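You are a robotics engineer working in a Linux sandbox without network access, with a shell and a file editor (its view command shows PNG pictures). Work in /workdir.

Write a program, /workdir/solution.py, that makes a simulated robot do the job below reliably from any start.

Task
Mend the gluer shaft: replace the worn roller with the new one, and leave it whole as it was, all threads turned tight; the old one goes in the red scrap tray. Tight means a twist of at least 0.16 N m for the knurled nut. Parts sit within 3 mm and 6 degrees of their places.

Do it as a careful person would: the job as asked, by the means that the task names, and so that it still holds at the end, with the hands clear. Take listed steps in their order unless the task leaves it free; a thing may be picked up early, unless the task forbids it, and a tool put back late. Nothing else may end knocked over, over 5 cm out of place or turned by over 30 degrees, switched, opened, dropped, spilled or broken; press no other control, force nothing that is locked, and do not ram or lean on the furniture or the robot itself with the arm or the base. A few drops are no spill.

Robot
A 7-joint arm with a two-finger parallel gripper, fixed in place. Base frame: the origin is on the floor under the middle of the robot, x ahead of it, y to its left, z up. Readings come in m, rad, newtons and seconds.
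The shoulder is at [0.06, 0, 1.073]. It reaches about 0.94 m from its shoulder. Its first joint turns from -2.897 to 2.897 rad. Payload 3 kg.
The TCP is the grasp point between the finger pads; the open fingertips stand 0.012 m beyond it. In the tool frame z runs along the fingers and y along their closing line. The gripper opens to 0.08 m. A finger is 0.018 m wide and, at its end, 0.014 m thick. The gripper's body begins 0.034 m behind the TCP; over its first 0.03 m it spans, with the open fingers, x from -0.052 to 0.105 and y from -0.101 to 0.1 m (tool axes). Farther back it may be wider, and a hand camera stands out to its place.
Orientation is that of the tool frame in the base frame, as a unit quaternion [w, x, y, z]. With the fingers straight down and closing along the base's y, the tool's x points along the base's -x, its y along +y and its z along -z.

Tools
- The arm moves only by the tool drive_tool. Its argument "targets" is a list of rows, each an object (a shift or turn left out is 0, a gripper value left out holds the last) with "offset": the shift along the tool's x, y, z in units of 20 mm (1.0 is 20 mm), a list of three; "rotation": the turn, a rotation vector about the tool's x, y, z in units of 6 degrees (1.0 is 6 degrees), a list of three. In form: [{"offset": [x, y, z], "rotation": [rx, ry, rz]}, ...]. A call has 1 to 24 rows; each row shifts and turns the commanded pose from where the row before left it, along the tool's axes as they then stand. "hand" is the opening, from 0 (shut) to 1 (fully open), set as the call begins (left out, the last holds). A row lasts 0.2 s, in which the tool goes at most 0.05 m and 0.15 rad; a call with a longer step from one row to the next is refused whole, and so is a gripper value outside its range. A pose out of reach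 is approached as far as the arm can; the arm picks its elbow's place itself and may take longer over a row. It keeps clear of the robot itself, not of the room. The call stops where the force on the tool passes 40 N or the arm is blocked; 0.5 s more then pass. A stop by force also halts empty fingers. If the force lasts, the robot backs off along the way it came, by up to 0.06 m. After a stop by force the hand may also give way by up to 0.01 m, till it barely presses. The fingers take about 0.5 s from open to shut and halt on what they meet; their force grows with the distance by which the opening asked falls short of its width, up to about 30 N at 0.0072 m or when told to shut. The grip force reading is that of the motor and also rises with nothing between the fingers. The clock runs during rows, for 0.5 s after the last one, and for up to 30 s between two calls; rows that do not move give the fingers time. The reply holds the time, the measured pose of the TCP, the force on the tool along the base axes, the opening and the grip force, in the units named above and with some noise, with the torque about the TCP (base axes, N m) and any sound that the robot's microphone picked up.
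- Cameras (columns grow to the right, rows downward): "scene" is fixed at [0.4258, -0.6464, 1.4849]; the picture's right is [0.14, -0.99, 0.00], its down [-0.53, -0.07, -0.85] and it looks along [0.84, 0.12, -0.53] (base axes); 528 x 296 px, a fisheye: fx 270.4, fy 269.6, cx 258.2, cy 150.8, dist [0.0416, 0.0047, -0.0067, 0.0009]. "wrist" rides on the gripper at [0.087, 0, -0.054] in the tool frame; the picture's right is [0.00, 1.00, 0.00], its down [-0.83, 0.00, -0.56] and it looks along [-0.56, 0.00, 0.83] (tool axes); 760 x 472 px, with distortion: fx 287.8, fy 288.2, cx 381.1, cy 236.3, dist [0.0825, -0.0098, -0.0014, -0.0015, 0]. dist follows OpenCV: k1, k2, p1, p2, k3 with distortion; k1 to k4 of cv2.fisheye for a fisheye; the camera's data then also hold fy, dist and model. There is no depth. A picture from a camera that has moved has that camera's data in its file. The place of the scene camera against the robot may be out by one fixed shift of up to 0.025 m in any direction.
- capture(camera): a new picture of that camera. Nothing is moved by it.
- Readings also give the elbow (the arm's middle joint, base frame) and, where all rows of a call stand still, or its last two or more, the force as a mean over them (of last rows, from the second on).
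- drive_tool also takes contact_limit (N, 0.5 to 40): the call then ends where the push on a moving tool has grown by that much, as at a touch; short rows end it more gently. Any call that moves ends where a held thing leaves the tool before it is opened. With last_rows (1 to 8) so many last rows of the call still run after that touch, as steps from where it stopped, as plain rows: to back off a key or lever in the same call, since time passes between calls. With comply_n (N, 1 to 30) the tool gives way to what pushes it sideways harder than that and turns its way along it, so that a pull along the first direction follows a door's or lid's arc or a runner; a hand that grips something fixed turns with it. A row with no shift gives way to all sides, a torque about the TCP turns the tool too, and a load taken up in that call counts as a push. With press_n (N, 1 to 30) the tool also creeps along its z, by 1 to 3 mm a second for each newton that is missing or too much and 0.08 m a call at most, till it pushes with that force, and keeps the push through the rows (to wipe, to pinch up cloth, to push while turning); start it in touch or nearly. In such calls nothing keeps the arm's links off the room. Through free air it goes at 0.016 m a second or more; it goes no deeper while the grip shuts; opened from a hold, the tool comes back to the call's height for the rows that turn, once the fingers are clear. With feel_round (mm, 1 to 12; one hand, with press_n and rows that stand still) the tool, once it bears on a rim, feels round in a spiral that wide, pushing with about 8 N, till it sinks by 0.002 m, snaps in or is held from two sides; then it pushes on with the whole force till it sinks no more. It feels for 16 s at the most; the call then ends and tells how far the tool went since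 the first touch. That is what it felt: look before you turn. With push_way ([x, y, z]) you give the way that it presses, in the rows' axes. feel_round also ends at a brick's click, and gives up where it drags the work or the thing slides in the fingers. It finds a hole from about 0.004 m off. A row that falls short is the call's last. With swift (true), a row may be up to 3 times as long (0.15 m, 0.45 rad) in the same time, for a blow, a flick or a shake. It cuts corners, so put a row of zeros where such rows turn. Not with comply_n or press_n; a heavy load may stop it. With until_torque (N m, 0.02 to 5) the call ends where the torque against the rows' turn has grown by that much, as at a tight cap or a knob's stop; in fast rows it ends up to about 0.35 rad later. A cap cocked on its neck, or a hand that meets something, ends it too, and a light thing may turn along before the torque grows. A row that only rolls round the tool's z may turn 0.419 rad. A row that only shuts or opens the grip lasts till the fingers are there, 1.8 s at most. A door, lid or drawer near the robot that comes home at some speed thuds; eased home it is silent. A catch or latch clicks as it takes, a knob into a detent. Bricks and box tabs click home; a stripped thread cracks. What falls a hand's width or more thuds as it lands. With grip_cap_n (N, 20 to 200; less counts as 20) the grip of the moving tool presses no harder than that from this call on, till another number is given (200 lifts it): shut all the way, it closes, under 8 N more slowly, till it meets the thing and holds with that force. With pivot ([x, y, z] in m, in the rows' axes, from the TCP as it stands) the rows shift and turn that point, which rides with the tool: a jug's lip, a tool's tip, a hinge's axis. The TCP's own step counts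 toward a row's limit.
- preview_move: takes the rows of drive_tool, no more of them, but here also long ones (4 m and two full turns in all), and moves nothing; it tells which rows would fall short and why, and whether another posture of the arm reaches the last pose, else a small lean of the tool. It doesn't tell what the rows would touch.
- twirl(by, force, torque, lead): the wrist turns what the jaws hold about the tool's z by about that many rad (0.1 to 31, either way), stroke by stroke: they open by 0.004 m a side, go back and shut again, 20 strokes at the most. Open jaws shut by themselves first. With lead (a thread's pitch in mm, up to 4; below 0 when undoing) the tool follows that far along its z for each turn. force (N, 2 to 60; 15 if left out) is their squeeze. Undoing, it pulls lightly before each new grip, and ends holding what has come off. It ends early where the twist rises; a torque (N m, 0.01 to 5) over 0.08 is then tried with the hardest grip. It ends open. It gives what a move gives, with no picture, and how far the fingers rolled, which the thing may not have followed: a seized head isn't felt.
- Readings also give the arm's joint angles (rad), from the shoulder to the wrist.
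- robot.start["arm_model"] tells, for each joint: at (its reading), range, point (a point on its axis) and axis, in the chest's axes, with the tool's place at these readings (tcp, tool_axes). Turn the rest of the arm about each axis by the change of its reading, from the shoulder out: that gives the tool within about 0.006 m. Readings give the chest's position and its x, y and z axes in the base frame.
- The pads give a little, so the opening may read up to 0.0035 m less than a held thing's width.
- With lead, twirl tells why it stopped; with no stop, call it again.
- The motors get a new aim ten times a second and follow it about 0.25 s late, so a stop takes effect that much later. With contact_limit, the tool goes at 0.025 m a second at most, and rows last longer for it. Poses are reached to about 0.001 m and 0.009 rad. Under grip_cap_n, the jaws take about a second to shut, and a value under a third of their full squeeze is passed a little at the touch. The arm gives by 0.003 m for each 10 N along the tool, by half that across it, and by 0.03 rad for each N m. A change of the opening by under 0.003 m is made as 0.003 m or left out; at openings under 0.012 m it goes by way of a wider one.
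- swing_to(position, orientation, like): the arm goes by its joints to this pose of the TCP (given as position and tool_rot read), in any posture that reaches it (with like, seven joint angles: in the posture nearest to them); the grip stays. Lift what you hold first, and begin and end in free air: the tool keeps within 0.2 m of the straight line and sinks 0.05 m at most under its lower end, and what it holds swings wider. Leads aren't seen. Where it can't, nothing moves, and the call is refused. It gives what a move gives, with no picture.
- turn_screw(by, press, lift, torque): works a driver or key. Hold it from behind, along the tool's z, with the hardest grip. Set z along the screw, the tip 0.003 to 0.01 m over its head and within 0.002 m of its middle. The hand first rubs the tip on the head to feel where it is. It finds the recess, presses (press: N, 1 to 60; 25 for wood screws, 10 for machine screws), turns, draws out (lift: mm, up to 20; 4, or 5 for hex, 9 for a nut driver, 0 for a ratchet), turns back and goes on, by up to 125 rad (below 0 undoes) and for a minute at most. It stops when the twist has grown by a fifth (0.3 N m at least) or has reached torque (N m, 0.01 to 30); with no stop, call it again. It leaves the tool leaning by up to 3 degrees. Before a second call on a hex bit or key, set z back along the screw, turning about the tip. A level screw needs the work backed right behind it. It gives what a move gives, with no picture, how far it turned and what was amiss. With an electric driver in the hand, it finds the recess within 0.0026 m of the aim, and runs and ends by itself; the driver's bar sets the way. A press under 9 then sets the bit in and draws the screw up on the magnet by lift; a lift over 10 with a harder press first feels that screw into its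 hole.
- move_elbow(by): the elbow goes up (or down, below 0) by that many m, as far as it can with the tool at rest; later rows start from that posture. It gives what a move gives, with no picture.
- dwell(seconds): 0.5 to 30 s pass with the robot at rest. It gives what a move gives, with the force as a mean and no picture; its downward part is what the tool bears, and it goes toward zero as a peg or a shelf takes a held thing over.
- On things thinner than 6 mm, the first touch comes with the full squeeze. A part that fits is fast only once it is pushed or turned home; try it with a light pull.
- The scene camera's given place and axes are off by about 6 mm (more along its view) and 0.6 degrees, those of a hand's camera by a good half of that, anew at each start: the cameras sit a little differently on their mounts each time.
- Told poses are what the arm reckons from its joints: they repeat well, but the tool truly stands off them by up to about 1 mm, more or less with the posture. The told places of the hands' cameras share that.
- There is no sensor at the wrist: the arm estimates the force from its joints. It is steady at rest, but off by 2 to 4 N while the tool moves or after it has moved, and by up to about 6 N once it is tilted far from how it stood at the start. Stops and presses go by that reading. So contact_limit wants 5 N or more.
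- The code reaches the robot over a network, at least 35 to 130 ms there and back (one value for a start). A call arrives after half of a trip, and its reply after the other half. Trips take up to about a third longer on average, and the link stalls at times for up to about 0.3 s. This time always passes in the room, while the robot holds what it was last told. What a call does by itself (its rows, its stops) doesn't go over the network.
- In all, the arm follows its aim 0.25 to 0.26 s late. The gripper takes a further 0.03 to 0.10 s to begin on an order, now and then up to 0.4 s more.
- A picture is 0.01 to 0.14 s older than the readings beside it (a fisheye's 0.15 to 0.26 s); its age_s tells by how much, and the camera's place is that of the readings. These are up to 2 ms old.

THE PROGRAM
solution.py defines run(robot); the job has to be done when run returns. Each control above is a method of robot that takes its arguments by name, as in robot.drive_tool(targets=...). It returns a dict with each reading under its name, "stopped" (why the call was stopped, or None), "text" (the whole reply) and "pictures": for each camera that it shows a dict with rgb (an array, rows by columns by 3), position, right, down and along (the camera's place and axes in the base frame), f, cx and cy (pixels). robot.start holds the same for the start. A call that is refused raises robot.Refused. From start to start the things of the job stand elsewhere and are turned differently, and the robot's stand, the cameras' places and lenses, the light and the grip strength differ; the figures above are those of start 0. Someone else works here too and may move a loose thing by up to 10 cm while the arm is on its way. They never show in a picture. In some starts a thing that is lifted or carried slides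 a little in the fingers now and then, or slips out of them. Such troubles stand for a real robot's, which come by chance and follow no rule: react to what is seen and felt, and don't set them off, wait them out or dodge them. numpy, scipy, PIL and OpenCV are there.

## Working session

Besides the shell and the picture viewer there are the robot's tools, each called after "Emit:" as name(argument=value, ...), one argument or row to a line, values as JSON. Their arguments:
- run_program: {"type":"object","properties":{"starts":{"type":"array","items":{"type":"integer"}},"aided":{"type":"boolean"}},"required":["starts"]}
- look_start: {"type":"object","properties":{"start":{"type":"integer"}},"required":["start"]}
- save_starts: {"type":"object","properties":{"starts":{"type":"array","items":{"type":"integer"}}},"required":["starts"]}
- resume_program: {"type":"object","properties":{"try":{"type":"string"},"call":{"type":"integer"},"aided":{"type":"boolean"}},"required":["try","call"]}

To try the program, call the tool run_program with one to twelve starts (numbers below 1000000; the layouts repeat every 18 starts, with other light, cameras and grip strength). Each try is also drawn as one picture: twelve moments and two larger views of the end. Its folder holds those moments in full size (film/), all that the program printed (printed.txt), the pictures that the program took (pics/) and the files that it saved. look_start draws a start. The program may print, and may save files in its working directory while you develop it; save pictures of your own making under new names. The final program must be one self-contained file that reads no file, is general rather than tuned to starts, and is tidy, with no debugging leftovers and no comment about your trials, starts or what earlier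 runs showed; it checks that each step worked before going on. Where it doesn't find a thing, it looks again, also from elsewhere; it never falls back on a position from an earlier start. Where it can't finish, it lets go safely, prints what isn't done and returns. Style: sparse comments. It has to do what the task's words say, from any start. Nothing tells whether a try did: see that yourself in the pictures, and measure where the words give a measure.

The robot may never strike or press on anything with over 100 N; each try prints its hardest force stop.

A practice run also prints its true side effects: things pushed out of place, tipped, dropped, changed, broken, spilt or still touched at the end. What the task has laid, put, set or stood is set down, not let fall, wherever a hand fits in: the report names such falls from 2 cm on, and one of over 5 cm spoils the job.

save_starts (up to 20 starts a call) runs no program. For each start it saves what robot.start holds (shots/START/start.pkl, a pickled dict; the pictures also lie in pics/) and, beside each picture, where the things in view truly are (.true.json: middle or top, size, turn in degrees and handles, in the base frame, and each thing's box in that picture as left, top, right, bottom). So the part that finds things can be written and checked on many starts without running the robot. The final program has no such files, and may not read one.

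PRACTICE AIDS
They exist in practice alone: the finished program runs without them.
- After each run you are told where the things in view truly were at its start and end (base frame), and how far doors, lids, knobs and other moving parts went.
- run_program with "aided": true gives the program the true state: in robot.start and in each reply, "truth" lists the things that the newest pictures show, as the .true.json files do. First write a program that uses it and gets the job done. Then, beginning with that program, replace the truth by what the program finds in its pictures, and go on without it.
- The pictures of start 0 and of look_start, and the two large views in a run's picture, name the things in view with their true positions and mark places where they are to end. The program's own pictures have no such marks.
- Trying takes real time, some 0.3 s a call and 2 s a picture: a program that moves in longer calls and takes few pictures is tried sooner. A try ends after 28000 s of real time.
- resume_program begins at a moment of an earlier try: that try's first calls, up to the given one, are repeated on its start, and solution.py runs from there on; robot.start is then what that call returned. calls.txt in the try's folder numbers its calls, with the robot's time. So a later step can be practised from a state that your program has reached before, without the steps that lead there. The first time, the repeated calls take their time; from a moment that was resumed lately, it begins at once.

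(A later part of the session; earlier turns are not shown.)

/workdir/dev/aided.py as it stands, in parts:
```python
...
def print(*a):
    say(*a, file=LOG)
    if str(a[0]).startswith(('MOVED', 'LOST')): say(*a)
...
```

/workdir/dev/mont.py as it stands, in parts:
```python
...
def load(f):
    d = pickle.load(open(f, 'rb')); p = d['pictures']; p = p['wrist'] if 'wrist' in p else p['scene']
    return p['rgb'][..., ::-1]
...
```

```bash
cd /workdir && python3 - <<'E'
import pickle,glob
for f in ['runs/014_start34/37_lost.pkl','runs/014_start19/32_lost.pkl']:
    d=pickle.load(open(f,'rb'))
    print(d.keys()); print({k:v for k,v in d['last'].items() if k!='truth'})
    p=d['pictures']['wrist']; print({k:v for k,v in p.items() if k!='rgb'})
    for t in d['truth']: print(t)
E
sed -n 174,200p runs/014_start34/log.txt | cut -c1-200; for s in 21 24 28 29 31 32 34; do echo == $s; grep -v '^SHOT' runs/014_start$s/log.txt | tail -26 | awk '{ if ($2=="drive") printf "%s %s | ", $9, $11; else printf "%s\n", $0 }'; echo; done
```

```text
dict_keys(['stopped', 'text', 'taken', 'truth', 'pictures', 'last'])
{'stopped': None, 'text': 'time: 202.7\nposition: [0.0701, 0.5884, 0.9068]\ntool_rot: [0.001, -0.7, 0.714, 0.004]\nft_force: [0.1, -0.4, 1.2]\nmean force: [0.09, -0.41, 1.16]\ntorque: [0.11, 0.13, -0.04]\ngrip_width: 0.0\ngrip_force: 29.2\njoint angles: [1.408, 0.339, 0.147, 2.077, -0.068, 0.723, 0.049]\nelbow: [0.0768, 0.181, 1.3441]\nchest position: [-0.0, 0.0002, 1.0728]\nchest axes: [[1.0, 0.0, 0.0], [0.0, 1.0, 0.0], [0.0, 0.0, 1.0]]', 'time': 202.7, 'position': [0.0701, 0.5884, 0.9068], 'tool_rot': [0.001, -0.7, 0.714, 0.004], 'ft_force': [0.1, -0.4, 1.2], 'mean force': [0.09, -0.41, 1.16], 'torque': [0.11, 0.13, -0.04], 'grip_width': 0.0, 'grip_force': 29.2, 'joint angles':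 [1.408, 0.339, 0.147, 2.077, -0.068, 0.723, 0.049], 'elbow': [0.0768, 0.181, 1.3441], 'chest position': [-0.0, 0.0002, 1.0728], 'chest axes': [[1.0, 0.0, 0.0], [0.0, 1.0, 0.0], [0.0, 0.0, 1.0]]}
{'position': array([0.069 , 0.502 , 0.9598]), 'right': array([-0.9998,  0.0202,  0.0024]), 'down': array([0.0179, 0.8214, 0.57  ]), 'along': array([ 0.0096,  0.57  , -0.8216]), 'f': 287.8, 'cx': 381.1, 'cy': 236.3, 'fy': 288.2, 'dist': array([ 0.0825, -0.0098, -0.0014, -0.0015,  0.    ]), 'model': 'radial', 'age_s': 0.052}
{'name': 'shaft collar', 'centre': [0.194, 0.69, 0.776], 'size': [0.04, 0.04, 0.012], 'yaw': -45.0, 'tilt': 0, 'foot_top_z': [0.77, 0.782]}
{'name': 'belt roller', 'centre': [0.194, 0.69, 0.793], 'size': [0.056, 0.056, 0.022], 'yaw': -45.0, 'tilt': 0, 'foot_top_z': [0.782, 0.804]}
{'name': 'short spacer sleeve', 'centre': [0.194, 0.69, 0.811], 'size': [0.032, 0.032, 0.014], 'yaw': -45.0, 'tilt': 0, 'foot_top_z': [0.804, 0.818]}
{'name': 'new roller', 'centre': [0.194, 0.689, 0.829], 'size': [0.056, 0.056, 0.022], 'yaw': -45.0, 'tilt': 0, 'foot_top_z': [0.818, 0.84]}
{'name': 'long spacer sleeve', 'centre': [-0.029, 0.543, 0.753], 'size': [0.032, 0.032, 0.026], 'yaw': -110.0, 'tilt': 180, 'foot_top_z': [0.74, 0.766]}
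{'name': 'knurled nut', 'centre': [0.037, 0.718, 0.747], 'size': [0.04, 0.04, 0.014], 'yaw': 74.0, 'tilt': 0, 'foot_top_z': [0.74, 0.754]}
{'name': 'worn roller', 'centre': [0.325, 0.48, 0.755], 'size': [0.056, 0.056, 0.022], 'yaw': 12.0, 'tilt': 0, 'foot_top_z': [0.744, 0.766]}
{'name': 'red scrap tray', 'top': [0.325, 0.481, 0.744], 'size': [0.124, 0.094], 'yaw': 47.0}
{'name': 'scrap tray', 'centre': [0.325, 0.481, 0.752], 'size': [0.13, 0.1, 0.025], 'yaw': 47.0, 'tilt': 0, 'foot_top_z': [0.74, 0.765]}
{'name': 'leaflet', 'centre': [0.366, 0.869, 0.873], 'size': [0.42, 0.193, 0.265], 'yaw': -32.0, 'tilt': 0, 'foot_top_z': [0.74, 1.005]}
dict_keys(['stopped', 'text', 'taken', 'truth', 'pictures', 'last'])
{'stopped': None, 'text': 'time: 173.4\nposition: [0.4897, 0.4433, 0.93]\ntool_rot: [0.002, -0.389, 0.921, -0.001]\nft_force: [0.2, 0.2, 1.5]\nmean force: [0.19, 0.01, 1.35]\ntorque: [0.0, -0.06, 0.06]\ngrip_width: 0.0\ngrip_force: 29.4\njoint angles: [0.724, 0.372, 0.082, 1.948, -0.047, 0.822, 0.033]\nelbow: [0.1989, 0.1321, 1.3369]\nchest position: [0.0, -0.0001, 1.0729]\nchest axes: [[1.0, 0.0, 0.0], [0.0, 1.0, 0.0], [0.0, 0.0, 1.0]]\nstops so far: 1, the hardest at 40 N', 'time': 173.4, 'position': [0.4897, 0.4433, 0.93], 'tool_rot': [0.002, -0.389, 0.921, -0.001], 'ft_force': [0.2, 0.2, 1.5], 'mean force': [0.19, 0.01, 1.35], 'torque': [0.0, -0.06, 0.06], 'grip_width': 0.0, 'grip_force': 29.4, 'joint angles': [0.724, 0.372, 0.082, 1.948, -0.047, 0.822, 0.033], 'elbow': [0.1989, 0.1321, 1.3369], 'chest position': [0.0, -0.0001, 1.0729], 'chest axes': [[1.0, 0.0, 0.0], [0.0, 1.0, 0.0], [0.0, 0.0, 1.0]], 'stops so far': '1, the hardest at 40 N'}
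{'position': array([0.4292, 0.3809, 0.9833]), 'right': array([-0.7176,  0.6965, -0.0034]), 'down': array([0.5745, 0.5946, 0.5626]), 'along': array([ 0.3938,  0.4018, -0.8267]), 'f': 287.8, 'cx': 381.1, 'cy': 236.3, 'fy': 288.2, 'dist': array([ 0.0825, -0.0098, -0.0014, -0.0015,  0.    ]), 'model': 'radial', 'age_s': 0.042}
{'name': 'shaft collar', 'centre': [0.3, 0.575, 0.776], 'size': [0.04, 0.04, 0.012], 'yaw': 0.0, 'tilt': 0, 'foot_top_z': [0.77, 0.782]}
{'name': 'belt roller', 'centre': [0.3, 0.575, 0.793], 'size': [0.056, 0.056, 0.022], 'yaw': 0.0, 'tilt': 0, 'foot_top_z': [0.782, 0.804]}
{'name': 'short spacer sleeve', 'centre': [0.3, 0.575, 0.811], 'size': [0.032, 0.032, 0.014], 'yaw': 0.0, 'tilt': 0, 'foot_top_z': [0.804, 0.818]}
{'name': 'new roller', 'centre': [0.513, 0.466, 0.751], 'size': [0.056, 0.056, 0.022], 'yaw': -99.0, 'tilt': 0, 'foot_top_z': [0.74, 0.762]}
{'name': 'worn roller', 'centre': [0.482, 0.631, 0.755], 'size': [0.056, 0.056, 0.022], 'yaw': -30.0, 'tilt': 0, 'foot_top_z': [0.744, 0.766]}
{'name': 'red scrap tray', 'top': [0.482, 0.631, 0.744], 'size': [0.124, 0.094], 'yaw': 120.0}
{'name': 'scrap tray', 'centre': [0.482, 0.631, 0.752], 'size': [0.13, 0.1, 0.025], 'yaw': 120.0, 'tilt': 0, 'foot_top_z': [0.74, 0.765]}
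{'name': 'leaflet', 'centre': [0.38, 0.854, 0.873], 'size': [0.42, 0.193, 0.265], 'yaw': 2.0, 'tilt': 0, 'foot_top_z': [0.74, 1.005]}
{'name': 'long spacer sleeve', 'centre': [0.052, 0.67, 0.753], 'size': [0.032, 0.032, 0.026], 'yaw': 120.0, 'tilt': 0, 'foot_top_z': [0.74, 0.766]}
  218.2 drive p=[0.1013, 0.629, 0.9301] F=[-0.8, 0.6, 1.3] Tz=-0.02 w=0.08 g=0.0 q3=0.154  []
  220.7 drive p=[0.0516, 0.6705, 0.9306] F=[-0.6, -0.9, -0.3] Tz=-0.03 w=0.08 g=0.1 q3=-0.063  []
SHOT 43 find_long
  222.4 drive p=[0.0522, 0.6702, 0.7948] F=[-0.5, -0.9, 2.5] Tz=-0.13 w=0.08 g=0.0 q3=-0.04  []
SHOT 44 near_long
  224.6 drive p=[0.0515, 0.67, 0.7663] F=[-2.2, -0.5, 2.6] Tz=-0.23 w=0.08 g=0.1 q3=-0.035  []
  225.8 drive p=[0.0515, 0.67, 0.7663] F=[-2.0, -0.7, 2.5] Tz=-0.26 w=0.0307 g=38.0 q3=-0.035  []
  227.4 drive p=[0.053, 0.6699, 0.9293] F=[-1.4, 0.2, 1.4] Tz=-0.11 w=0.0307 g=38.4 q3=-0.03 ([-0.0, 0.2, 13.3], 120.0, 0) []
  229.9 drive p=[0.1952, 0.6901, 0.9295] F=[-1.2, -0.7, 0.9] Tz=-0.1 w=0.0307 g=38.3 q3=0.155 ([0.1, 0.2, 13.5], -169.0, 0) []
  230.9 swing p=[0.1942, 0.6904, 0.9299] F=[0.1, -1.4, -1.1] Tz=-0.07 w=0.0307 g=38.3 q3=-0.012 ([0.4, 0.1, 12.9], -170.0, 0) []
SHOT 45 over_long
  232.2 drive p=[0.1937, 0.6904, 0.8954] F=[-0.6, -0.9, 0.2] Tz=-0.17 w=0.0307 g=38.2 q3=-0.005 ([0.3, -0.4, 13.4], -170.0, 0) []
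  233.8 drive p=[0.1938, 0.6899, 0.8833] F=[-1.4, -0.9, 0.1] Tz=-0.21 w=0.0307 g=37.7 q3=-0.003 ([-0.1, -0.2, 13.3], -169.0, 0) []
  235.6 drive p=[0.1939, 0.69, 0.8662] F=[-2.0, -2.7, 2.1] Tz=-0.06 w=0.0307 g=37.8 q3=0.0 ([0.0, -0.1, 13.2], -169.0, 0) []
  236.8 drive p=[0.1939, 0.6899, 0.8661] F=[-1.9, -2.5, 0.9] Tz=-0.06 w=0.08 g=0.2 q3=0.0  []
  237.6 drive p=[0.1943, 0.6901, 0.895] F=[-2.4, 0.7, -1.0] Tz=0.02 w=0.08 g=0.1 q3=0.005  []
SHOT 46 on_long
{'name': 'long spacer sleeve', 'centre': [0.194, 0.69, 0.853], 'size': [0.032, 0.032, 0.026], 'yaw': -169.0, 'tilt': 0, 'foot_top_z': [0.84, 0.866]}
  238.5 drive p=[0.1943, 0.6898, 0.9299] F=[-1.5, 0.2, -0.5] Tz=-0.03 w=0.08 g=0.0 q3=0.01  []
  239.9 drive p=[0.0366, 0.7172, 0.9303] F=[0.4, -1.9, -0.6] Tz=0.06 w=0.08 g=0.1 q3=0.106  []
SHOT 47 find_knur
  241.4 drive p=[0.0367, 0.7179, 0.7951] F=[-0.4, -1.7, 1.3] Tz=-0.14 w=0.08 g=0.1 q3=0.072  []
SHOT 48 near_knur
  243.8 drive p=[0.0373, 0.7168, 0.7524] F=[-0.9, 1.0, 3.2] Tz=-0.06 w=0.08 g=0.1 q3=0.072  []
  245.5 drive p=[0.0373, 0.7168, 0.7524] F=[-0.6, 0.9, 2.8] Tz=-0.05 w=0.0387 g=37.6 q3=0.072  []
  247.1 drive p=[0.0366, 0.7171, 0.929] F=[-0.6, -0.5, -0.7] Tz=-0.03 w=0.0387 g=38.5 q3=0.075 ([0.1, -0.4, 5.0], 74.0, 0) []
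== 21
Tz=0.23 g=0.1 | Tz=0.25 g=41.7 | Tz=0.39 g=42.2 | Tz=0.35 g=0.1 | {'name': 'knurled nut', 'centre': [0.725, 0.0, 0.875], 'size': [0.04, 0.04, 0.014], 'yaw': -175.0, 'tilt': 0, 'foot_top_z': [0.868, 0.882]}
Tz=0.21 g=0.1 | Tz=0.18 g=21.0 | Tz=0.11 g=21.3 | Tz=0.2 g=20.3 |       75.0
Tz=0.2 g=21.0 |       70.0
Tz=0.17 g=21.5 |       64.0
Tz=0.26 g=21.2 |       58.0
Tz=0.42 g=20.0 |       52.0
Tz=0.49 g=21.0 |       47.0
Tz=0.48 g=20.8 |       41.0
Tz=0.43 g=20.9 |       36.0
Tz=0.21 g=0.0 | Tz=0.28 g=0.0 | 
== 24
Tz=-0.02 g=20.2 |       57.0
Tz=-0.01 g=20.3 |       57.0
Tz=-0.18 g=19.3 |       57.0
Tz=-0.16 g=18.5 |       57.0
Tz=0.49 g=21.1 |       57.0
Tz=0.13 g=19.4 |       57.0
Tz=-0.04 g=19.8 |       57.0
Tz=0.14 g=18.9 |       57.0
Tz=-0.1 g=16.6 |       57.0
Tz=0.39 g=20.2 |       57.0
Tz=0.25 g=19.7 |       57.0
Tz=0.29 g=19.9 |       57.0
Tz=0.09 g=0.1 | Tz=0.02 g=0.0 | 
== 28
Tz=0.12 g=18.9 |       103.0
Tz=0.02 g=19.5 |       97.0
Tz=0.01 g=19.0 |       91.0
Tz=0.05 g=19.6 |       85.0
Tz=0.09 g=19.4 |       80.0
Tz=0.14 g=19.1 |       74.0
Tz=0.25 g=19.7 |       68.0
Tz=0.26 g=19.6 |       63.0
Tz=0.36 g=19.0 |       58.0
Tz=0.33 g=20.1 |       58.0
Tz=0.3 g=18.9 |       58.0
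Tz=0.17 g=19.2 |       58.0
Tz=0.12 g=0.0 | Tz=0.05 g=0.1 | 
== 29
Tz=0.07 g=45.1 | Tz=0.08 g=0.0 | {'name': 'knurled nut', 'centre': [0.477, 0.477, 0.875], 'size': [0.04, 0.04, 0.014], 'yaw': -136.0, 'tilt': 0, 'foot_top_z': [0.868, 0.882]}
Tz=0.02 g=0.1 | Tz=0.12 g=18.3 | Tz=0.1 g=17.9 | Tz=0.2 g=18.4 |       114.0
Tz=0.16 g=18.0 |       108.0
Tz=0.18 g=18.0 |       103.0
Tz=0.26 g=18.3 |       97.0
Tz=0.26 g=17.8 |       91.0
Tz=0.26 g=18.0 |       86.0
Tz=0.49 g=18.2 |       80.0
Tz=0.39 g=17.7 |       75.0
Tz=0.61 g=21.1 |       73.0
Tz=0.06 g=0.1 | Tz=0.12 g=0.1 | 
== 31
Tz=-0.05 g=18.6 |       50.0
Tz=0.08 g=17.9 |       44.0
Tz=0.11 g=18.4 |       41.0
Tz=-0.03 g=18.8 |       40.0
Tz=-0.01 g=16.4 |       40.0
Tz=0.14 g=17.6 |       38.0
Tz=0.11 g=17.7 |       33.0
Tz=0.39 g=18.4 |       28.0
Tz=0.27 g=18.0 |       28.0
Tz=0.12 g=19.0 |       28.0
Tz=0.2 g=18.9 |       28.0
Tz=0.02 g=17.7 |       28.0
Tz=-0.04 g=0.0 | Tz=-0.1 g=0.1 | 
== 32
Tz=0.02 g=18.1 |       53.0
Tz=0.16 g=18.2 |       47.0
Tz=0.24 g=18.8 |       43.0
Tz=0.18 g=18.3 |       41.0
Tz=0.11 g=16.4 |       41.0
Tz=0.11 g=15.0 |       41.0
Tz=0.27 g=14.9 |       36.0
Tz=0.2 g=15.4 |       32.0
Tz=0.37 g=17.4 |       32.0
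Tz=0.22 g=18.4 |       32.0
Tz=0.16 g=18.7 |       32.0
Tz=0.0 g=16.7 |       32.0
Tz=-0.02 g=0.1 | Tz=-0.1 g=0.1 | 
== 34
Tz=-0.06 g=18.8 |       100.0
Tz=-0.12 g=18.3 |       95.0
Tz=-0.04 g=18.2 |       90.0
Tz=0.13 g=17.6 |       85.0
Tz=0.12 g=17.9 |       79.0
Tz=0.17 g=17.6 |       74.0
Tz=0.24 g=17.1 |       69.0
Tz=0.27 g=17.5 |       63.0
Tz=0.34 g=18.6 |       60.0
Tz=0.2 g=21.3 |       60.0
Tz=0.18 g=22.2 |       60.0
Tz=0.03 g=21.6 |       60.0
Tz=-0.15 g=0.1 | Tz=-0.08 g=0.1 | 
```

```bash
cd /workdir && cat dev/mont.py && python3 - <<'E'
import pickle,glob
for f in sorted(glob.glob('runs/014_start19/*.pkl')):
    d=pickle.load(open(f,'rb'))
    if 'stops so far' in d['last']: print(f, d['last']['stops so far']); break
E
R=runs/014_start28; python3 dev/mont.py 0,760,0,472,1,2 $R/01_survey0.pkl $R/02_survey1.pkl $R/03_cal.pkl $R/04_cal.pkl $R/05_cal.pkl $R/07_cal_low.pkl
```

```text
import sys, pickle, cv2, numpy as np
def load(f):
    d = pickle.load(open(f, 'rb')); p = d['pictures']; p = p['wrist'] if 'wrist' in p else p['scene']
    return p['rgb'][..., ::-1]
if __name__ == '__main__':
    crop = [int(v) for v in sys.argv[1].split(',')]  # x0,x1,y0,y1,scale,cols
    ims = [load(f) if f.endswith('pkl') else cv2.imread(f) for f in sys.argv[2:]]
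    ims = [cv2.resize(i[crop[2]:crop[3], crop[0]:crop[1]], None, fx=crop[4], fy=crop[4], interpolation=cv2.INTER_CUBIC) for i in ims]
    c = crop[5]
    while len(ims) % c: ims.append(ims[0] * 0)
    cv2.imwrite('/tmp/a.png', np.vstack([np.hstack(ims[i:i + c]) for i in range(0, len(ims), c)]))
runs/014_start19/23_laid_worn.pkl 1, the hardest at 40 N
```

View /tmp/a.png

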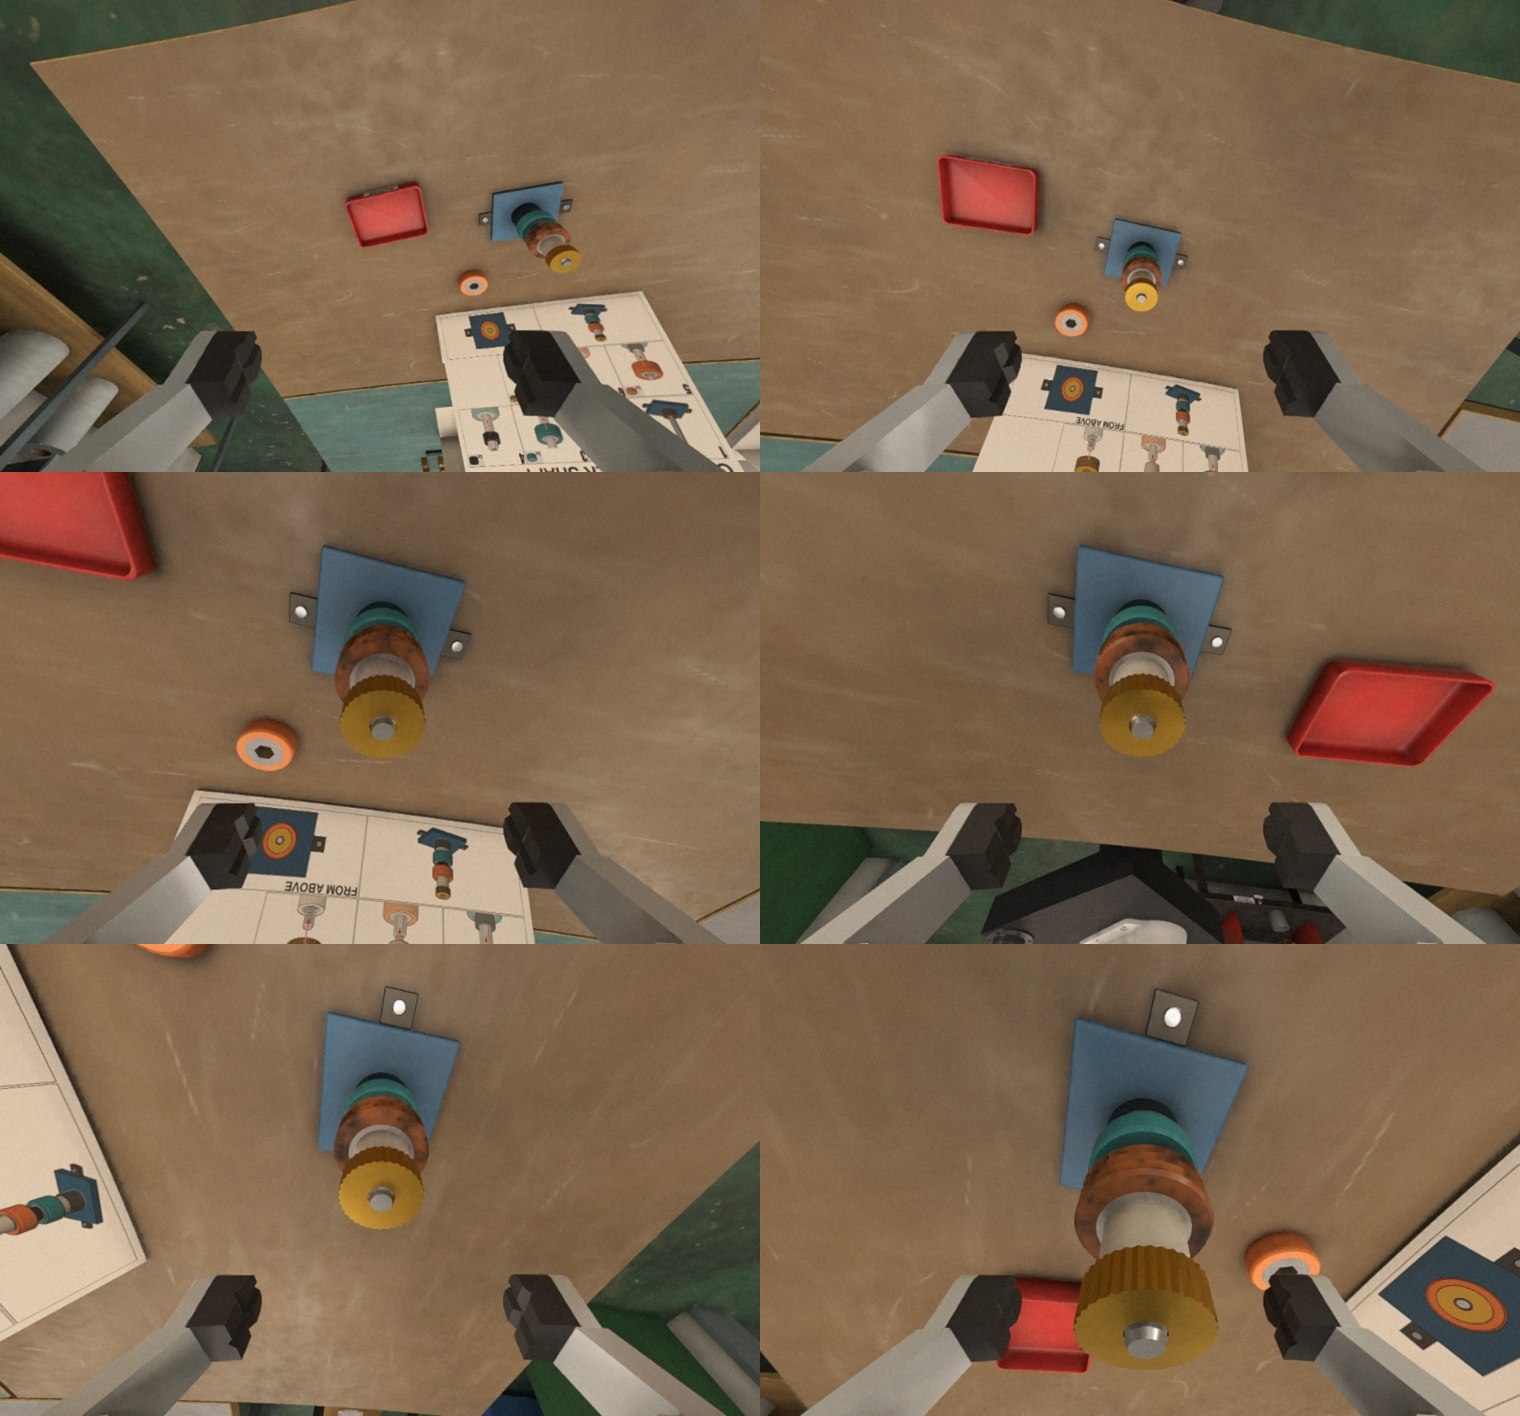

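```bash
cd /workdir && R=runs/014_start28; ls $R/*.pkl | xargs -n1 basename | tr '\n' ' '; python3 dev/mont.py 130,630,0,472,1,3 $R/12_held_nut.pkl $R/14_laid_nut.pkl $R/15_nonut.pkl $R/16_held_slv.pkl $R/19_noslv.pkl $R/20_lean.pkl $R/21_held_worn.pkl $R/24_find_worn.pkl $R/26_tray.pkl
```

```text
01_survey0.pkl 02_survey1.pkl 03_cal.pkl 04_cal.pkl 05_cal.pkl 06_cal.pkl 07_cal_low.pkl 08_cal_low.pkl 09_undo.pkl 10_undo.pkl 11_undo.pkl 12_held_nut.pkl 13_low_nut.pkl 14_laid_nut.pkl 15_nonut.pkl 16_held_slv.pkl 17_low_slv.pkl 18_laid_slv.pkl 19_noslv.pkl 20_lean.pkl 21_held_worn.pkl 22_low_worn.pkl 23_laid_worn.pkl 24_find_worn.pkl 25_near_worn.pkl 26_tray.pkl 27_held_scrap.pkl 28_low_scrap.pkl 29_laid_scrap.pkl 30_find_new .pkl 31_near_new .pkl 32_inhand_new.pkl 33_over_new .pkl 34_on_new .pkl 35_find_long.pkl 36_near_long.pkl 37_lost.pkl 38_lost_hi.pkl 39_find_long.pkl 40_near_long.pkl 41_over_long.pkl 42_on_long.pkl 43_find_knur.pkl 44_near_knur.pkl 45_over_nut.pkl 46_on_nut.pkl 47_do.pkl 48_do.pkl 49_do.pkl 50_tight.pkl 51_end.pkl 
```

View /tmp/a.png

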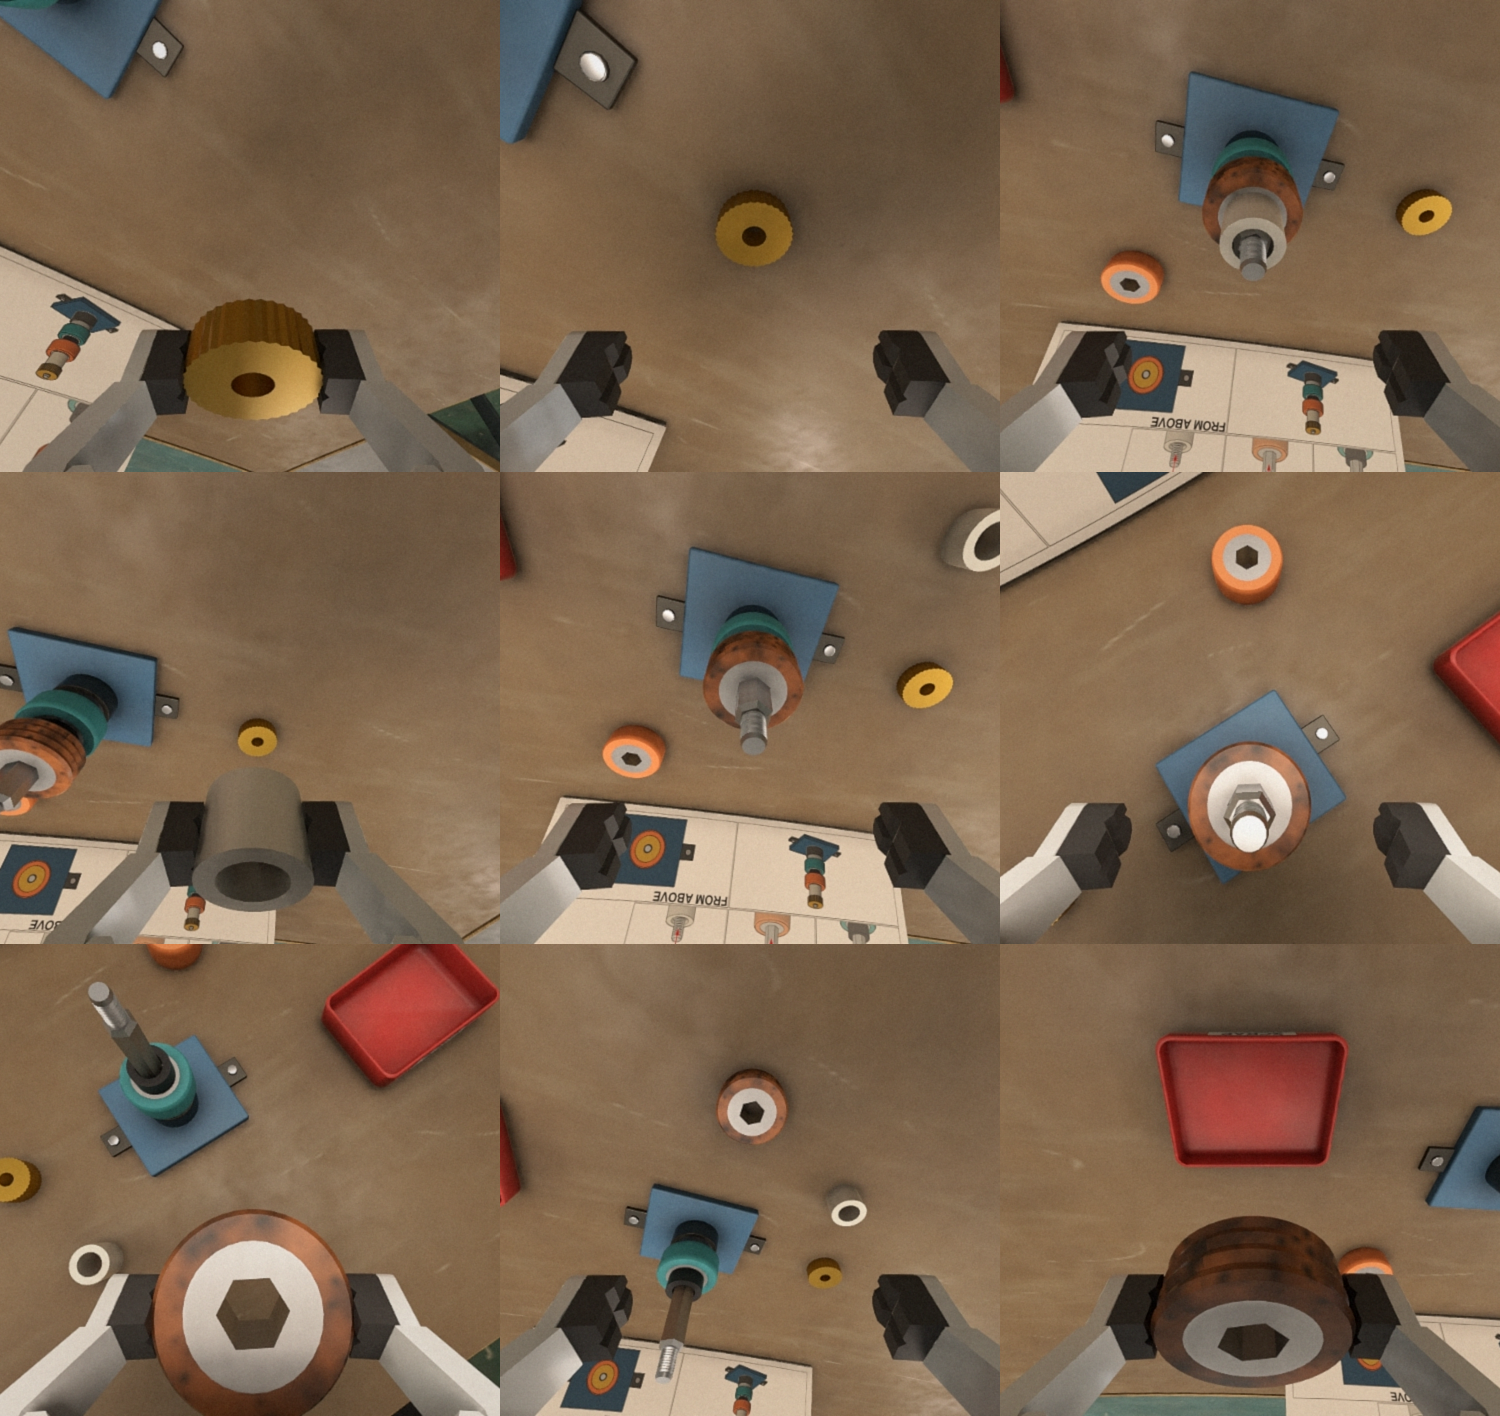

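```bash
cd /workdir && R=runs/014_start28; python3 dev/mont.py 130,630,0,472,1,3 $R/29_laid_scrap.pkl "$R/31_near_new .pkl" "$R/33_over_new .pkl" "$R/34_on_new .pkl" $R/35_find_long.pkl $R/36_near_long.pkl $R/42_on_long.pkl $R/45_over_nut.pkl $R/46_on_nut.pkl
```

```text
(no output)
```

View /tmp/a.png

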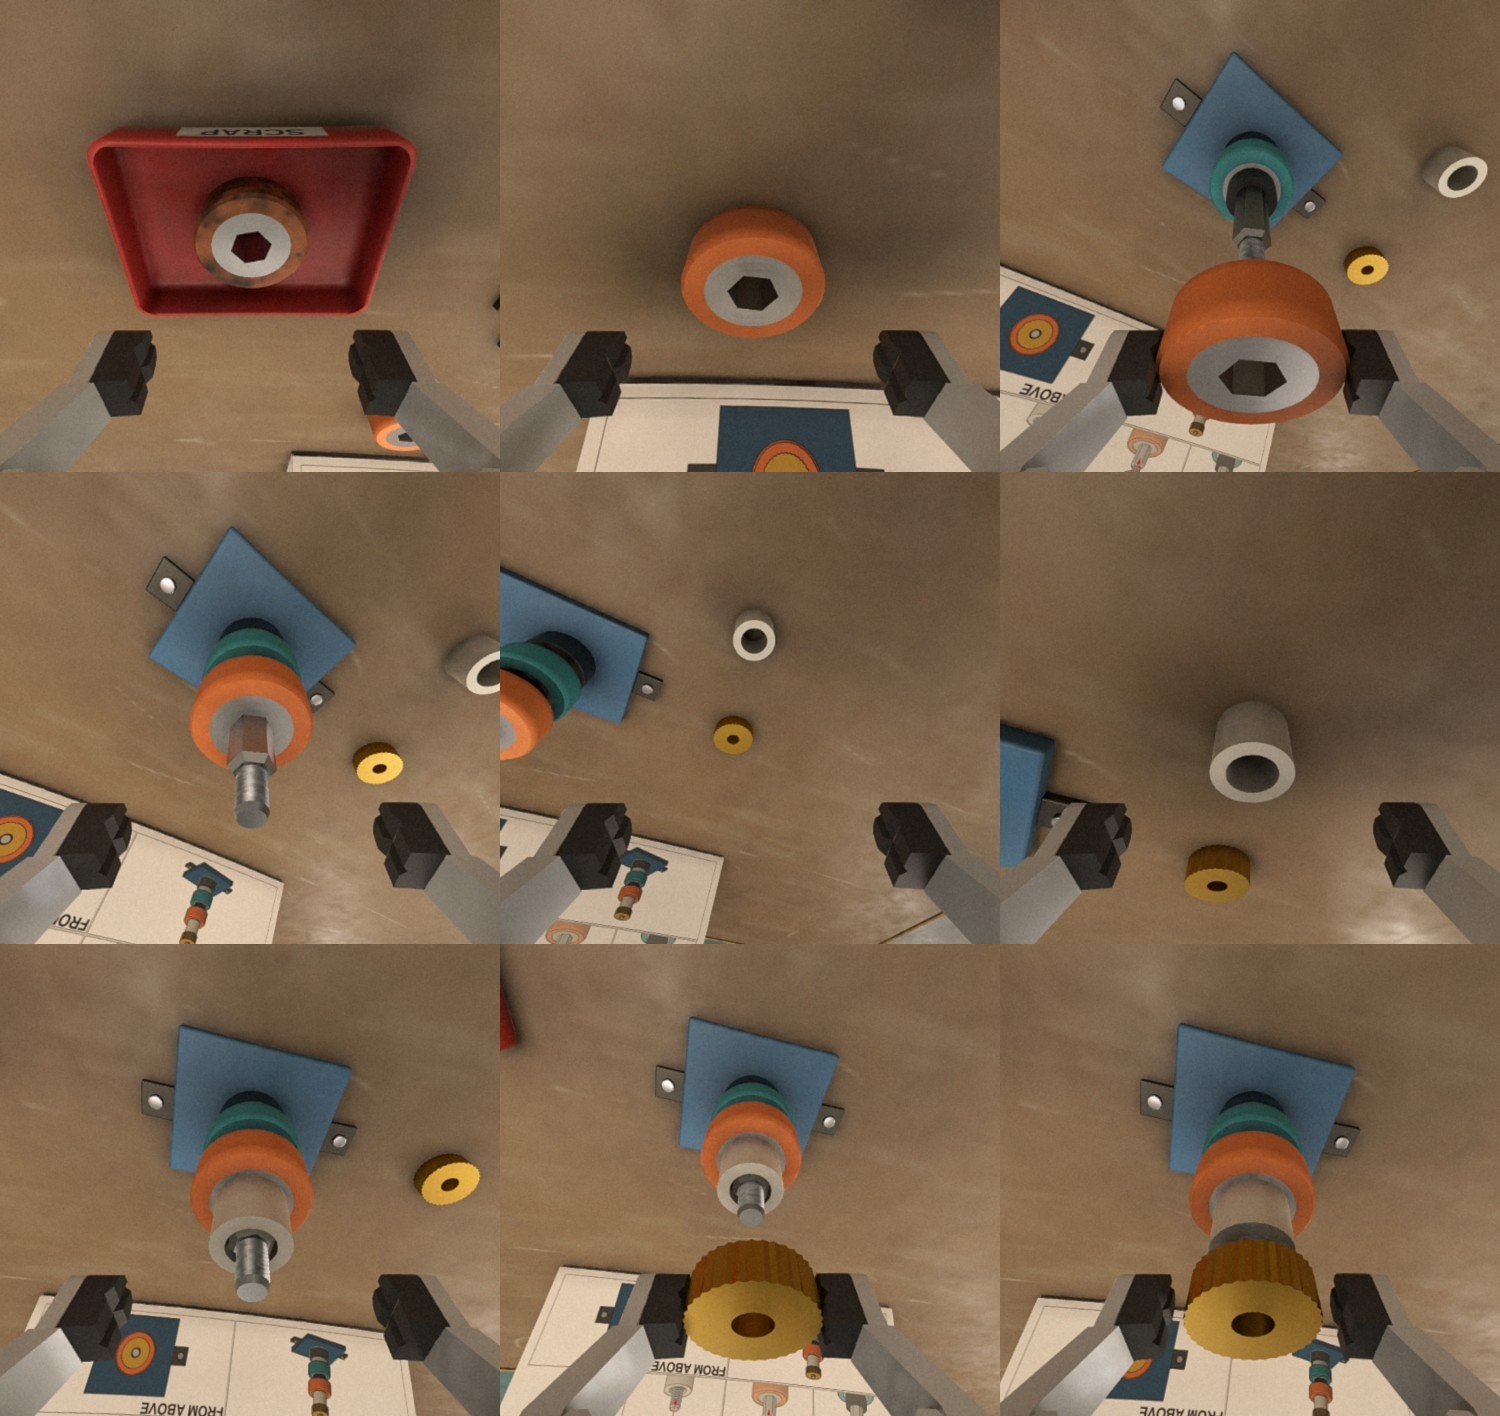

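```bash
cd /workdir && python3 - <<'E'
import re,glob,numpy as np
for f in sorted(glob.glob('runs/01[34]_start*/log.txt')):
    prev=None
    for l in open(f):
        m=re.search(r'\(\[(.*?)\], (.*?), (.*?)\)',l)
        if l.startswith('SHOT'): continue
        if not m: prev=None; continue
        o=np.array(eval(m.group(1))); t=float(m.group(3))
        if (prev is not None and np.linalg.norm(o-prev)>1.6 and np.linalg.norm(o)<40) or (1<t<179 and np.linalg.norm(o)<40): print(f[5:16], prev, l.strip()[:170])
        prev=o
E
cat > dev/data.py <<'E'
import pickle, glob, re, numpy as np
def runs(pat='runs/01[34]_start*'):
    return sorted(glob.glob('/workdir/' + pat))
def load(f):
    d = pickle.load(open(f, 'rb')); d['T'] = {t['name']: t for t in d.get('truth', [])}; d['file'] = f
    d['tag'] = re.sub(r'^\d+_', '', f.split('/')[-1][:-4]).strip()
    return d
def shots(run, *tags):
    out = [load(f) for f in sorted(glob.glob(run + '/*.pkl')) if not tags or re.sub(r'^\d+_', '', f.split('/')[-1][:-4]).strip().startswith(tags)]
    return out
E
cat > dev/col.py <<'E'
import sys; sys.path.insert(0,'/workdir/dev')
from data import *
import cv2
def proj(p,P):
    d=(P-p['position']); x=d@p['right']/(d@p['along']); y=d@p['down']/(d@p['along'])
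    k1,k2,p1,p2,k3=p['dist']; r2=x*x+y*y; g=1+k1*r2+k2*r2*r2
    return np.stack([p['cx']+p['f']*(x*g+2*p1*x*y+p2*(r2+2*x*x)),p['cy']+p['fy']*(y*g+p1*(r2+2*y*y)+2*p2*x*y)],-1)
def ring(p,c,r):
    a=np.linspace(0,6.283,48); uv=proj(p,c+r*np.stack([np.cos(a),np.sin(a),0*a],1)).round().astype(int)
    ok=(uv[:,0]>=0)&(uv[:,0]<760)&(uv[:,1]>=0)&(uv[:,1]<320)
    return np.median(p['rgb'][uv[ok,1],uv[ok,0]],0) if ok.sum()>20 else None
np.set_printoptions(precision=2,suppress=True,linewidth=200)
for run in runs():
    S=shots(run); acc={}; tabs=[]
    for d in S:
        p=d['pictures']['wrist']; im=p['rgb'][:300].reshape(-1,3).astype(float)
        L=np.log(im+4); m=(L[:,0]>L[:,1])&(L[:,1]>L[:,2]); t=np.median(L[m],0); tabs.append(t)
        for name,rs in [('knurled nut',[.003,.013]),('long spacer sleeve',[.005,.013]),('new roller',[.004,.013,.023]),('worn roller',[.004,.013,.023]),('scrap tray',[.035])]:
            if name in d['T'] and d['T'][name]['centre'][2]<.76 and d['tag'].startswith(('find','near','laid','survey','tray')):
                c=np.array(d['T'][name]['centre']); c[2]=d['T'][name]['foot_top_z'][1] if name!='scrap tray' else .744
                if np.linalg.norm(c-p['position'])>(.3 if name!='scrap tray' else .6): continue
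                for r in rs:
                    v=ring(p,c,r)
                    if v is not None:
                        x=np.log(v+4)-t; acc.setdefault((name[:5],r),[]).append([x[1],x[0]-x[1],x[2]-x[1]])
    tabs=np.array(tabs); print(run[-11:],'table',np.exp(np.median(tabs,0))-4,'sd',np.std(np.c_[tabs[:,1],tabs[:,0]-tabs[:,1],tabs[:,2]-tabs[:,1]],0))
    print('   ',*[f'{k[0][:3]}{int(k[1]*1000)} {np.median(v,0)}' for k,v in sorted(acc.items()) if k[1]>.006])
E
python3 dev/col.py
```

```text
014_start34 None 136.9 drive p=[0.1914, 0.688, 0.8896] F=[-1.4, 0.3, -2.6] Tz=-0.26 w=0.0553 g=37.9 q3=0.103 ([-0.2, 0.3, 6.2], -45.0, 2) []
014_start34 [-0.2  0.3  6.2] 137.9 drive p=[0.1912, 0.6881, 0.9296] F=[-3.8, 0.4, -0.4] Tz=-0.52 w=0.0553 g=38.2 q3=0.129 ([-0.8, -0.0, 5.7], -45.0, 2) []
014_start34 [-0.8 -0.   5.7] 139.2 drive p=[0.1668, 0.5321, 0.9294] F=[-1.7, 1.4, -0.3] Tz=-0.38 w=0.0553 g=38.2 q3=0.126 ([-1.7, -0.4, 5.9], -47.0, 2) []
014_start34 [-1.7 -0.4  5.9] 140.8 drive p=[0.1668, 0.5325, 0.7847] F=[-0.4, -1.6, 0.0] Tz=-0.07 w=0.0553 g=37.6 q3=0.082 ([-1.4, -0.0, 5.2], -47.0, 2) []
014_start34 [-1.4 -0.   5.2] 143.0 drive p=[0.1668, 0.5327, 0.7566] F=[-3.4, -2.1, 2.1] Tz=-0.16 w=0.0553 g=37.7 q3=0.086 ([-0.8, 0.7, 5.7], -47.0, 2) []
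/013_start4 table [148. 112.  82.] sd [0.11 0.02 0.01]
    knu13 [ 0.32  0.07 -0.65] lon13 [-0.05 -0.09  0.1 ] new13 [ 0.49 -0.16  0.2 ] new23 [ 0.1   0.29 -0.26] scr35 [-0.5   0.67  0.15] wor13 [ 0.3  -0.18  0.22] wor23 [-0.19  0.23 -0.11]
/013_start7 table [128. 102.  76.] sd [0.1  0.02 0.01]
    knu13 [ 0.12  0.1  -0.7 ] lon13 [-0.07 -0.07  0.08] scr35 [-0.25  0.57  0.16]
/013_start9 table [137. 111.  80.] sd [0.09 0.02 0.01]
    knu13 [ 0.25  0.07 -0.69] lon13 [ 0.63 -0.13  0.16] new13 [ 0.57 -0.16  0.22] new23 [ 0.14  0.33 -0.26] scr35 [-0.47  0.6   0.16] wor13 [ 0.54 -0.18  0.23] wor23 [-0.03  0.17 -0.03]
014_start19 table [126. 108.  87.] sd [0.09 0.01 0.01]
    knu13 [ 0.09  0.1  -0.7 ] lon13 [ 0.44 -0.12  0.14] new13 [ 0.49 -0.16  0.21] new23 [ 0.11  0.36 -0.26] scr35 [-0.68  0.62  0.16] wor13 [ 0.43 -0.15  0.2 ] wor23 [-0.17  0.22 -0.08]
014_start21 table [114.  93.  68.] sd [0.11 0.02 0.01]
    knu13 [ 0.17  0.09 -0.74] lon13 [ 0.55 -0.13  0.15] new13 [ 0.55 -0.16  0.22] new23 [ 0.18  0.33 -0.26] scr35 [-0.61  0.73  0.13] wor13 [ 0.41 -0.16  0.2 ] wor23 [-0.24  0.22 -0.07]
014_start24 table [126. 106.  81.] sd [0.09 0.01 0.01]
    knu13 [-0.03  0.09 -0.73] lon13 [ 0.41 -0.12  0.13] new13 [ 0.47 -0.16  0.22] new23 [ 0.04  0.3  -0.23] scr35 [-0.51  0.65  0.16] wor13 [ 0.35 -0.15  0.2 ] wor23 [-0.24  0.18 -0.02]
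014_start28 table [128. 100.  74.] sd [0.09 0.01 0.01]
    knu13 [ 0.03  0.1  -0.68] lon13 [ 0.62 -0.14  0.15] new13 [ 0.36 -0.15  0.19] new23 [ 0.01  0.37 -0.3 ] scr35 [-0.35  0.56  0.18] wor13 [ 0.56 -0.17  0.2 ] wor23 [-0.12  0.2  -0.07]
014_start29 table [125.  96.  69.] sd [0.07 0.01 0.01]
    knu13 [ 0.23  0.07 -0.68] lon13 [-0.14 -0.01  0.01] new13 [ 0.49 -0.16  0.21] new23 [ 0.22  0.32 -0.24] scr35 [-0.57  0.66  0.15] wor13 [ 0.45 -0.16  0.22] wor23 [-0.25  0.16 -0.03]
014_start31 table [136.5 109.   80.5] sd [0.11 0.01 0.01]
    knu13 [ 0.13  0.07 -0.7 ] lon13 [ 0.6  -0.14  0.14] new13 [ 0.57 -0.17  0.22] new23 [ 0.19  0.3  -0.24] scr35 [-0.48  0.62  0.13] wor13 [ 0.34 -0.18  0.21] wor23 [-0.24  0.22 -0.06]
014_start32 table [131. 103.  78.] sd [0.09 0.02 0.01]
    knu13 [ 0.28  0.07 -0.66] lon13 [-0.06 -0.08  0.08] new13 [ 0.42 -0.01 -0.09] new23 [ 0.24  0.24 -0.25] scr35 [-0.48  0.58  0.15] wor13 [ 0.45 -0.15  0.2 ] wor23 [-0.25  0.2  -0.06]
014_start34 table [141. 122.  99.] sd [0.09 0.03 0.01]
    knu13 [ 0.27  0.08 -0.66] lon13 [-0.12 -0.02  0.04] new13 [ 0.5  -0.16  0.19] new23 [ 0.19  0.23 -0.25] scr35 [-0.36  0.63  0.16] wor13 [ 0.51 -0.17  0.2 ] wor23 [-0.12  0.14 -0.03]/workdir/dev/col.py:9: RuntimeWarning: invalid value encountered in cast
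  a=np.linspace(0,6.283,48); uv=proj(p,c+r*np.stack([np.cos(a),np.sin(a),0*a],1)).round().astype(int)
```

```bash
cd /workdir && cat > dev/v1.py <<'E'
import sys; sys.path.insert(0,'/workdir/dev')
from data import *
import cv2
rows=[]
for run in [runs()[i] for i in (0,3,7,10)]:
    d=shots(run,'survey0')[0]; im=d['pictures']['wrist']['rgb']
    L=np.log(cv2.GaussianBlur(im.astype(np.float32),(0,0),0.8)+4); C=np.dstack([L[...,1],L[...,0]-L[...,1],L[...,2]-L[...,1]])
    m=(C[...,1]>0)&(C[...,2]<0); m[320:]=0; t=np.median(C[m],0); C-=t
    vis=np.clip(128+np.dstack([C[...,2]*400,C[...,0]*0,C[...,1]*400]),0,255).astype(np.uint8)
    rows.append(np.hstack([im[...,::-1],vis]))
cv2.imwrite('/tmp/a.png',np.vstack(rows))
E
python3 dev/v1.py
```

```text
(no output)
```

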